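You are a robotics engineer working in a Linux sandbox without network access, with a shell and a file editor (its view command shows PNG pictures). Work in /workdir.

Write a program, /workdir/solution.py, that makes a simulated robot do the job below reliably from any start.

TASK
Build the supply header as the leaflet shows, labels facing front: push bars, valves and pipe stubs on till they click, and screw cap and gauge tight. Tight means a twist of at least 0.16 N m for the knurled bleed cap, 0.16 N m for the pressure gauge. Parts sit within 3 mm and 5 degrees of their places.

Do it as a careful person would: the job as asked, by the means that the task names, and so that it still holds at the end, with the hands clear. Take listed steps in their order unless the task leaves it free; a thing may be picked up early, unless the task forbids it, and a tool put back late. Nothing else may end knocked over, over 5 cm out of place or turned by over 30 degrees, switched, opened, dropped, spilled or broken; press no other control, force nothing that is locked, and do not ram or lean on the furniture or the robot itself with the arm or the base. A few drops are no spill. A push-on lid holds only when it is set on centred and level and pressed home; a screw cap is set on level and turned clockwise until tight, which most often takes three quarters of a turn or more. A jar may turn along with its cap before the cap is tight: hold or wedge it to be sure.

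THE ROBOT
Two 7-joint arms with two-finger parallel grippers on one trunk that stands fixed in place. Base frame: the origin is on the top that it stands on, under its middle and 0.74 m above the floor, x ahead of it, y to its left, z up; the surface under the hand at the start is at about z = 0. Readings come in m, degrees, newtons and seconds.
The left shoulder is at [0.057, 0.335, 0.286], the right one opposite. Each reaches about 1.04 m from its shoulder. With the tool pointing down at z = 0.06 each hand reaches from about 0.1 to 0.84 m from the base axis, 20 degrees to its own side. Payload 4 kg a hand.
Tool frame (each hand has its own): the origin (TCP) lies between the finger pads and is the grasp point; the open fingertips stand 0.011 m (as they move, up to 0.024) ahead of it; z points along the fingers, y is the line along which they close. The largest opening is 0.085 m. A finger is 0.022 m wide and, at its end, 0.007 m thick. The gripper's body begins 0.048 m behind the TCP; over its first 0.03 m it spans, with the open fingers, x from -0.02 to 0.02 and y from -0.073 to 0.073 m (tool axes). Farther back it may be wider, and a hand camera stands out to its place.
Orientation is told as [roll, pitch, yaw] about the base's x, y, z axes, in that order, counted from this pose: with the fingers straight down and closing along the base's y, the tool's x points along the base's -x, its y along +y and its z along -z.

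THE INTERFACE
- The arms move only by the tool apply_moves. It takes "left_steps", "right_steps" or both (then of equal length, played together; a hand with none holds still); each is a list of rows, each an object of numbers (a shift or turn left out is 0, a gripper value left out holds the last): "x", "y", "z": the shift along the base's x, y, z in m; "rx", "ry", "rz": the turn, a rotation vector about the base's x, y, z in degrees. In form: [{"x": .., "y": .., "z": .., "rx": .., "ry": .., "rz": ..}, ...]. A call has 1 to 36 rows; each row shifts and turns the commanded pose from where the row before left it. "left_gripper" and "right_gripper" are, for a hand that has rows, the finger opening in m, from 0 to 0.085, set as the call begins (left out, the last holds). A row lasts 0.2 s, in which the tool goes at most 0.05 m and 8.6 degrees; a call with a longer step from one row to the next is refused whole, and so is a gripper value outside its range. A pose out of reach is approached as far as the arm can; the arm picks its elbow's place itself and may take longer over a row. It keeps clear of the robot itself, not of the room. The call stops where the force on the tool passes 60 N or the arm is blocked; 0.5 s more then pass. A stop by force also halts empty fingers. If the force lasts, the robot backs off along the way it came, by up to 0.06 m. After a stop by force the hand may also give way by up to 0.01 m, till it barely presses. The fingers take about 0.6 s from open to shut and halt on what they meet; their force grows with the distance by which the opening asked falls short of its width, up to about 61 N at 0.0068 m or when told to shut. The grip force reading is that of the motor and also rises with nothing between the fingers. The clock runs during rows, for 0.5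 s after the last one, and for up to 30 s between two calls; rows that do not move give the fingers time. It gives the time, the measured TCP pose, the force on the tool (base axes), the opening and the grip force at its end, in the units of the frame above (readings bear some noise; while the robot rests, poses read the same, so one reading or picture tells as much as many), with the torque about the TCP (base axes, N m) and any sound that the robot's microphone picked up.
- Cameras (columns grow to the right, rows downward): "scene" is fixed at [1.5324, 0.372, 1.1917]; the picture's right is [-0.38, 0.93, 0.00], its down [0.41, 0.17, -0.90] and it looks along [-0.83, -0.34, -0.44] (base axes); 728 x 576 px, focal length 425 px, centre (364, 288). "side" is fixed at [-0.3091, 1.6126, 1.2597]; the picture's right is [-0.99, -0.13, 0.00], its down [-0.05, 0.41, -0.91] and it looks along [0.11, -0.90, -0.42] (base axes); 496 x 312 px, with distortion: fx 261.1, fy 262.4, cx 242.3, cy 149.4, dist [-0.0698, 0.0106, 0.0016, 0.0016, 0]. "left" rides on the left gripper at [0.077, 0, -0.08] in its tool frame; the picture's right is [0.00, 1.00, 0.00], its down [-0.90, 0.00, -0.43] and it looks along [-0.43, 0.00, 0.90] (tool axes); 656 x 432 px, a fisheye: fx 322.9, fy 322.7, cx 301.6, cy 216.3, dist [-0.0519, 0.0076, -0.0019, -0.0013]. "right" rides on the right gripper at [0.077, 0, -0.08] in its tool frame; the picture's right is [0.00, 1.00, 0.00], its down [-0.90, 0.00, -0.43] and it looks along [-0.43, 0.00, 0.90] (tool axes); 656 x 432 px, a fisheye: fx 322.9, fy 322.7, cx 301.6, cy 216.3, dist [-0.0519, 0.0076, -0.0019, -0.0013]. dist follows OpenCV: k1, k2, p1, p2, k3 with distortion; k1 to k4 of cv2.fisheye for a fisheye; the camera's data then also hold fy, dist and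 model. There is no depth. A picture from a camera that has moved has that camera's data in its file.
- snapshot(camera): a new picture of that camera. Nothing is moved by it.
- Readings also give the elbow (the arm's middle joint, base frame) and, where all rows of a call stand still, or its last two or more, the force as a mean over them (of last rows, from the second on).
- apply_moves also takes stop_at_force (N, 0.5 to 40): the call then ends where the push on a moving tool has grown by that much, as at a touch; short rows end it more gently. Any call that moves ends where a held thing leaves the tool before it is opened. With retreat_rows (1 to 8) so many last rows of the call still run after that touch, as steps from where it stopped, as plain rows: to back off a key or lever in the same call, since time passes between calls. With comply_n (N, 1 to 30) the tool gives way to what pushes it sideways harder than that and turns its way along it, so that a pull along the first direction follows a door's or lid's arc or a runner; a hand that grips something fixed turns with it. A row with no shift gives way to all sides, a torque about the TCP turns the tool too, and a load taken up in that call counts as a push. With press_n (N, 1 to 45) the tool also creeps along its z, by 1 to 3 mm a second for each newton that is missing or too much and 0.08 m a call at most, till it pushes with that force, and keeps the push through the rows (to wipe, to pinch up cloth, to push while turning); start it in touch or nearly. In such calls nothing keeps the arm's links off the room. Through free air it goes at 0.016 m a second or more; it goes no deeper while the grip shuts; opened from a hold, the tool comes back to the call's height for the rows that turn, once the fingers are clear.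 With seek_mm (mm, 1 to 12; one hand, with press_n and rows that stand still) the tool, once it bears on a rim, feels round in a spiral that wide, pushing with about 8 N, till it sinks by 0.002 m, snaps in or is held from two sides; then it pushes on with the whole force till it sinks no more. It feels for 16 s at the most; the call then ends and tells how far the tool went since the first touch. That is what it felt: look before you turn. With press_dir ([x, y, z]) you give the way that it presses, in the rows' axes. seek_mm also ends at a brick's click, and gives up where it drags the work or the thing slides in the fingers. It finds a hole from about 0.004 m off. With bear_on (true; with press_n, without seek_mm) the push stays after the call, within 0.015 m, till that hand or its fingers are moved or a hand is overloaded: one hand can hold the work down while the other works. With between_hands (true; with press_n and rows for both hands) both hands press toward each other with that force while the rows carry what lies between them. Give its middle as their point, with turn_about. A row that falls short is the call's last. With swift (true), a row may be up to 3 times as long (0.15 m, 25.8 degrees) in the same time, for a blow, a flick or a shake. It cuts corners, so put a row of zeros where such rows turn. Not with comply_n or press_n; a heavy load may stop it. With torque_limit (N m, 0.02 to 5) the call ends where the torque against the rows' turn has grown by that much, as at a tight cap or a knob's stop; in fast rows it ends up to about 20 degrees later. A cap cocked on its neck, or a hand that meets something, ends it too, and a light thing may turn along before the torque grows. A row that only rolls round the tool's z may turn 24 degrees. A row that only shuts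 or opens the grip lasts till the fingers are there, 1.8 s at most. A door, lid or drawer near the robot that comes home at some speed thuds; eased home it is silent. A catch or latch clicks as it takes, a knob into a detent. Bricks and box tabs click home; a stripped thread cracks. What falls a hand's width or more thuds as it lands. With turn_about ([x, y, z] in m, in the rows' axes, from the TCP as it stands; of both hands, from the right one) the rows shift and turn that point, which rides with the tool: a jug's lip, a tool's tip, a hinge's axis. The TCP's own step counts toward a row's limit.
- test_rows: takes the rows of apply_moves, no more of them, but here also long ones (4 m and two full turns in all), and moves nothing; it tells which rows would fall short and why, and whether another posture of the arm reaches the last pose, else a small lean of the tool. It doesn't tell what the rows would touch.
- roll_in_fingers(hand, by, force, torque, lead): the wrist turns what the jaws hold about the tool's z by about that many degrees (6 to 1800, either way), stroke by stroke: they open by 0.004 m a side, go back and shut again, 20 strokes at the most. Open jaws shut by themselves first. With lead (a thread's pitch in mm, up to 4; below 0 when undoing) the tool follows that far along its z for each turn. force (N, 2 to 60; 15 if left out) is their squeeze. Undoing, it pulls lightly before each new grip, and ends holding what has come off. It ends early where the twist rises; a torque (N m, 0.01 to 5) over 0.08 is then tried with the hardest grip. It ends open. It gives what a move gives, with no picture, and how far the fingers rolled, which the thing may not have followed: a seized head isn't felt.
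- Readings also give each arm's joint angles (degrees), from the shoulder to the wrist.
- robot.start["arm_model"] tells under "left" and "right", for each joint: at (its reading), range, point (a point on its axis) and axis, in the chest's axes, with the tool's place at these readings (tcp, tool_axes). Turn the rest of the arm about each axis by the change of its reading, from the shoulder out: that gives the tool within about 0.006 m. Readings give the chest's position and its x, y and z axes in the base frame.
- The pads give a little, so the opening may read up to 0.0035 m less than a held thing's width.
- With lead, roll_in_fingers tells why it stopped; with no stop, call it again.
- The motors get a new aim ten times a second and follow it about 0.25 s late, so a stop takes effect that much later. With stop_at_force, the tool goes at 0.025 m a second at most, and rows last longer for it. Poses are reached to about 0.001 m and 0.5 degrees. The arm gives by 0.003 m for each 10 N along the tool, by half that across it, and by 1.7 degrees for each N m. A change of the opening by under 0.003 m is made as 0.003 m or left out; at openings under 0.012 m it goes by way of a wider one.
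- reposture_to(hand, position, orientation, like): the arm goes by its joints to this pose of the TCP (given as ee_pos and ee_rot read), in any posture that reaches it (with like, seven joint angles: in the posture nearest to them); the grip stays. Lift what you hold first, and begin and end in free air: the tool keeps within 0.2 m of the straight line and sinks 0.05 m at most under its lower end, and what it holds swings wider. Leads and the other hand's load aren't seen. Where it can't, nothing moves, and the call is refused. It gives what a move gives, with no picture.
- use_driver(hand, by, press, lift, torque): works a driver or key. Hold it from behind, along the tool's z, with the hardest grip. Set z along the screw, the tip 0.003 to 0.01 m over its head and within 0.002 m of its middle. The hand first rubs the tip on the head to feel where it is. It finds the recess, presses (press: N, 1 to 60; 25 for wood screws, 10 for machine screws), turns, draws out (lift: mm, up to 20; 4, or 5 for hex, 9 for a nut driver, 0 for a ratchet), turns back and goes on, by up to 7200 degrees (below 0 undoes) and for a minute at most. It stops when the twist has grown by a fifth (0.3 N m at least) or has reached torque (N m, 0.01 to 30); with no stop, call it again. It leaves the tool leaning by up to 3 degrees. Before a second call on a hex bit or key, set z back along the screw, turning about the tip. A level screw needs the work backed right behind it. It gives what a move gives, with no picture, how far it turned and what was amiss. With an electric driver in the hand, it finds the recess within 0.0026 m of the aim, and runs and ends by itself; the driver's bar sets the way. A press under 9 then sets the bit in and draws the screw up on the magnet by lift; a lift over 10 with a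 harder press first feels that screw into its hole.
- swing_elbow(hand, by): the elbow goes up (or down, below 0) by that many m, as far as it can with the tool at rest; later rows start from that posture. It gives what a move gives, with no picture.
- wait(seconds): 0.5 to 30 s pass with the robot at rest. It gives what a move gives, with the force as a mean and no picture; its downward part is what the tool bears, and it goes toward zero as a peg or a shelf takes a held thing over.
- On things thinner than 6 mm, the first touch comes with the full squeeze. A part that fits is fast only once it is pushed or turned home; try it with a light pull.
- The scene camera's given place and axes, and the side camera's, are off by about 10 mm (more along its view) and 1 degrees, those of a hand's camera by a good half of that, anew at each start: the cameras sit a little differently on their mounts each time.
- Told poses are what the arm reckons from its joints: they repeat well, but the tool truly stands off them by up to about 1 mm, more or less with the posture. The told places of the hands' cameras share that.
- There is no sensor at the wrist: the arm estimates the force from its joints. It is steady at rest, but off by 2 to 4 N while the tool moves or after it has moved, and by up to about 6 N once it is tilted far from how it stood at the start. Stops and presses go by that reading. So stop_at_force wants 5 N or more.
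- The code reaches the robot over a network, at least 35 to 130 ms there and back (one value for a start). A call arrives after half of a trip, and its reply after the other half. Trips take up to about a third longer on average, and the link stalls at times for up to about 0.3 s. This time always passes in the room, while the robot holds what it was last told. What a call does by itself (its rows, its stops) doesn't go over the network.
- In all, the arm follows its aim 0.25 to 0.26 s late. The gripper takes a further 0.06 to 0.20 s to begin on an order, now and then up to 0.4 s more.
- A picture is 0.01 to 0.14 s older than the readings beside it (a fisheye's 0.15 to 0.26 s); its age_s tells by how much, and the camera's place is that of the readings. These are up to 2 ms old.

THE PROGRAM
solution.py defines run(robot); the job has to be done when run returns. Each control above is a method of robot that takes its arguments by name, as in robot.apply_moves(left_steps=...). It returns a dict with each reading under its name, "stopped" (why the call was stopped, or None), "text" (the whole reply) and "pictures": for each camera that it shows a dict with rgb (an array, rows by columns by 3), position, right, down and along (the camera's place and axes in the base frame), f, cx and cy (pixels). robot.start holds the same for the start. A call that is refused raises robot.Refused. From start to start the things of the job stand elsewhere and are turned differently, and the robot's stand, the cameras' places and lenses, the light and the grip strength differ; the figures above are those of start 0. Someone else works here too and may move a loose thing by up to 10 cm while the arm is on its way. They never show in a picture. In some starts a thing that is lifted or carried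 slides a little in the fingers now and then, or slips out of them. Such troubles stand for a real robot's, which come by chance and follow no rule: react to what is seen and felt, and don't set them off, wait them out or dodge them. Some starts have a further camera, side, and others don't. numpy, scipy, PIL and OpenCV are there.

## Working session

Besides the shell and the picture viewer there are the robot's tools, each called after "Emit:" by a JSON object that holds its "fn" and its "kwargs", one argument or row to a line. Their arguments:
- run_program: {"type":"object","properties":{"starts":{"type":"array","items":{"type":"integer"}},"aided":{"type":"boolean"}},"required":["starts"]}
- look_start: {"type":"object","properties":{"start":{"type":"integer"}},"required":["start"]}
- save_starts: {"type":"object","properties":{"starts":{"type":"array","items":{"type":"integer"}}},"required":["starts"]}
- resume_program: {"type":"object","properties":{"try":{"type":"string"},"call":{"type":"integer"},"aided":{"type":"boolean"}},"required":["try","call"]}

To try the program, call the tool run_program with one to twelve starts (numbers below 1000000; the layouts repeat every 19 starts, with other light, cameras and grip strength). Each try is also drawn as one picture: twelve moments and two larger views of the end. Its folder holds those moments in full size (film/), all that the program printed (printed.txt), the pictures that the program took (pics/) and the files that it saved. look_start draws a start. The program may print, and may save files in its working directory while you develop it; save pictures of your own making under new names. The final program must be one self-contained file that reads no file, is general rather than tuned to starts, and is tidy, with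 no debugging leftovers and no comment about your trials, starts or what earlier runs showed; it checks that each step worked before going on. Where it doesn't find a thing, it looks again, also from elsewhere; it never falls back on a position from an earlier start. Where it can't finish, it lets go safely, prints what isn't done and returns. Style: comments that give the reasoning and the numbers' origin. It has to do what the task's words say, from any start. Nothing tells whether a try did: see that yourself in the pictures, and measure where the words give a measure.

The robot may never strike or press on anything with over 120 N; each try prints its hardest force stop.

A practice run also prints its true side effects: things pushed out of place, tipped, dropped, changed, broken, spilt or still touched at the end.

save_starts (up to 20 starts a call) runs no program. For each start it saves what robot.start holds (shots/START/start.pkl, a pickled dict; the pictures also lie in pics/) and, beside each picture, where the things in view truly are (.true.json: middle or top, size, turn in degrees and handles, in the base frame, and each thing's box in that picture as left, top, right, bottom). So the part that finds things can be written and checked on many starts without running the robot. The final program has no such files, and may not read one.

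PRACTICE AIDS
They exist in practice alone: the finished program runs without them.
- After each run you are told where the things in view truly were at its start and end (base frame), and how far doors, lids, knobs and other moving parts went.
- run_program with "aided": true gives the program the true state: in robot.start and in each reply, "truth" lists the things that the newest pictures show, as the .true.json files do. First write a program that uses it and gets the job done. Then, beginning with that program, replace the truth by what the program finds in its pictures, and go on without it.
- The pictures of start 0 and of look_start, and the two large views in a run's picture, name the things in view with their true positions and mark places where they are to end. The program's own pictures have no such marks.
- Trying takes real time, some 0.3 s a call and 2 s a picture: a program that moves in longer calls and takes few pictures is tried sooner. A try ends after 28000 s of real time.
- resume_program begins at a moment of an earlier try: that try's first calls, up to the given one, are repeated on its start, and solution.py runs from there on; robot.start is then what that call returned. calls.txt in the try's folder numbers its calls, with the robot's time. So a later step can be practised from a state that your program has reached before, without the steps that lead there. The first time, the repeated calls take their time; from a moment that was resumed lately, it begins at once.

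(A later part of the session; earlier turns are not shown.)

View /tmp/a.png

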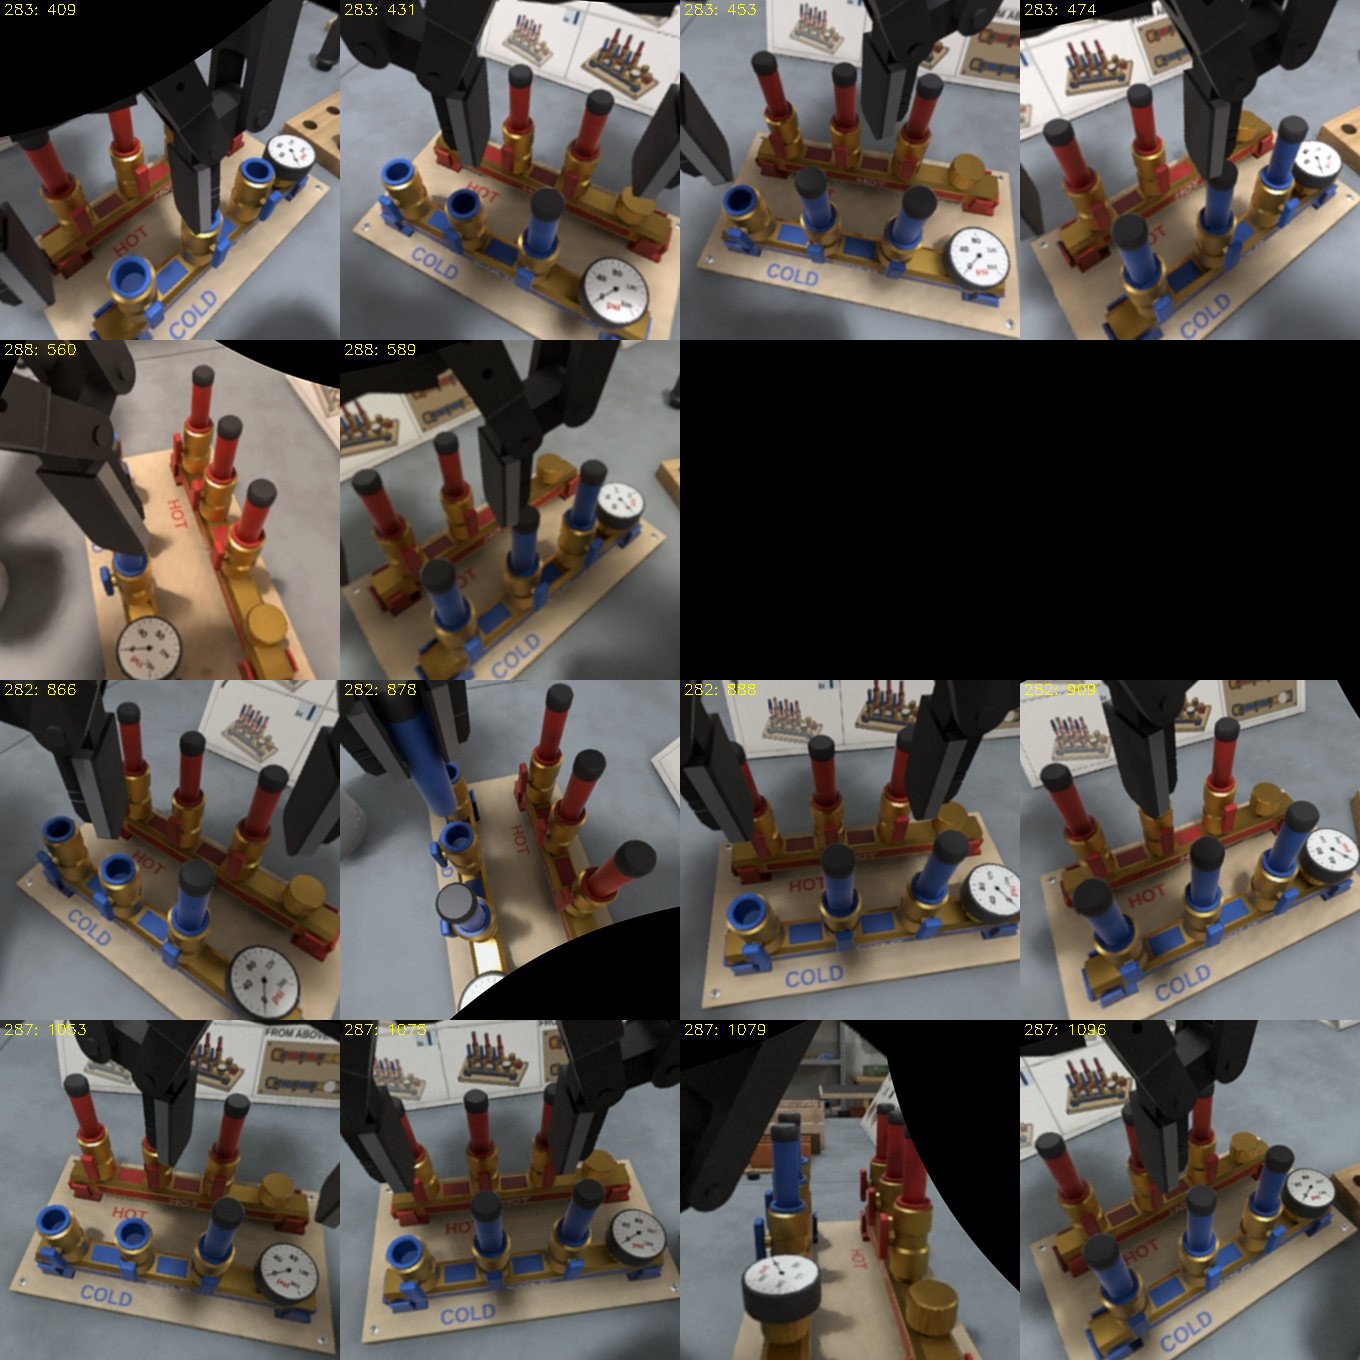

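```bash
cd /workdir; md5sum solution.py dev/keep/solution_033.py; python3 -m py_compile solution.py && echo compiles; wc -l solution.py; ls -d runs/035_* | head -20; grep -n -E "open\(|np\.load|pickle|truth|imwrite|\.save\(" solution.py | head
```

```text
e4537185e9fa15d68082f930fd5e3d6a  solution.py
e4537185e9fa15d68082f930fd5e3d6a  dev/keep/solution_033.py
compiles
2092 solution.py
runs/035_start277
runs/035_start279
runs/035_start280
runs/035_start281
runs/035_start282
runs/035_start283
runs/035_start284
runs/035_start285
runs/035_start286
runs/035_start287
runs/035_start288
runs/035_start289
```

```bash
cd /workdir; for d in runs/035_*; do echo "== $d"; ls $d | tr '\n' ' '; echo; tail -n 12 $d/printed.txt; done 2>&1 | cut -c1-220 | head -150
```

```text
== runs/035_start277
calls.txt film film.png pics printed.txt solution.py 
== runs/035_start279
calls.txt film film.png pics printed.txt solution.py 
Looking again: the red valve has slid too far in the fingers to be pushed home.
== runs/035_start280
calls.txt film film.png pics printed.txt solution.py 
== runs/035_start281
calls.txt film film.png pics printed.txt solution.py 
== runs/035_start282
calls.txt film film.png pics printed.txt solution.py 
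Looking again: left arm: stopped in row 7 (left hand): the held thing left the tool; the commanded pose is now the measured one.
Looking again: the red valve has slid too far in the fingers to be pushed home.
Looking again: left arm: stopped in row 1 (left hand): the held thing left the tool; the commanded pose is now the measured one.
Looking again: a blue valve is no longer where it was.
Looking again: left arm: stopped in row 10 (left hand): the held thing left the tool; the commanded pose is now the measured one.
== runs/035_start283
calls.txt film film.png pics printed.txt solution.py 
== runs/035_start284
calls.txt film film.png pics printed.txt solution.py 
Looking again: a red bar is no longer where it was.
== runs/035_start285
calls.txt film film.png pics printed.txt solution.py 
== runs/035_start286
calls.txt film film.png pics printed.txt solution.py 
Looking again: a blue stub is no longer where it was.
== runs/035_start287
calls.txt film film.png pics printed.txt solution.py 
Looking again: the bleed cap does not go in.
Looking again: left arm: stopped in row 1 (left hand): the held thing left the tool; the commanded pose is now the measured one.
Looking again: left arm: stopped in row 9 (left hand): the held thing left the tool; the commanded pose is now the measured one.
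Looking again: a blue stub is no longer where it was.
Looking again: the red stub does not go in.
Looking again: the blue valve has slid too far in the fingers to be pushed home.
== runs/035_start288
calls.txt film film.png pics printed.txt solution.py 
Looking again: a blue stub is no longer where it was.
== runs/035_start289
calls.txt film film.png pics printed.txt solution.py 
```

```bash
cd /workdir; for s in 279 286; do echo "== $s"; wc -l runs/035_start$s/calls.txt; head -n 3 runs/035_start$s/calls.txt | cut -c1-260; grep -n -i -E "60 N|force on|passed|blocked|overload" runs/035_start$s/calls.txt | cut -c1-300 | head; echo "-- kinds"; cut -c1-400 runs/035_start$s/calls.txt | sed -E 's/[-0-9.]+//g' | sort | uniq -c | sort -rn | head -20; done
```

```text
== 279
524 runs/035_start279/calls.txt
1 3.2 s test_rows
2 7.1 s apply_moves
3 7.2 s test_rows
-- kinds
    266   s apply_moves
     85   s test_rows
     83   s wait
     82   s snapshot
      4   s roll_in_fingers
      4   s reposture_to
== 286
466 runs/035_start286/calls.txt
1 3.9 s test_rows
2 6.3 s apply_moves
3 6.4 s test_rows
-- kinds
    231   s apply_moves
     79   s test_rows
     76   s wait
     76   s snapshot
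      4   s roll_in_fingers
```

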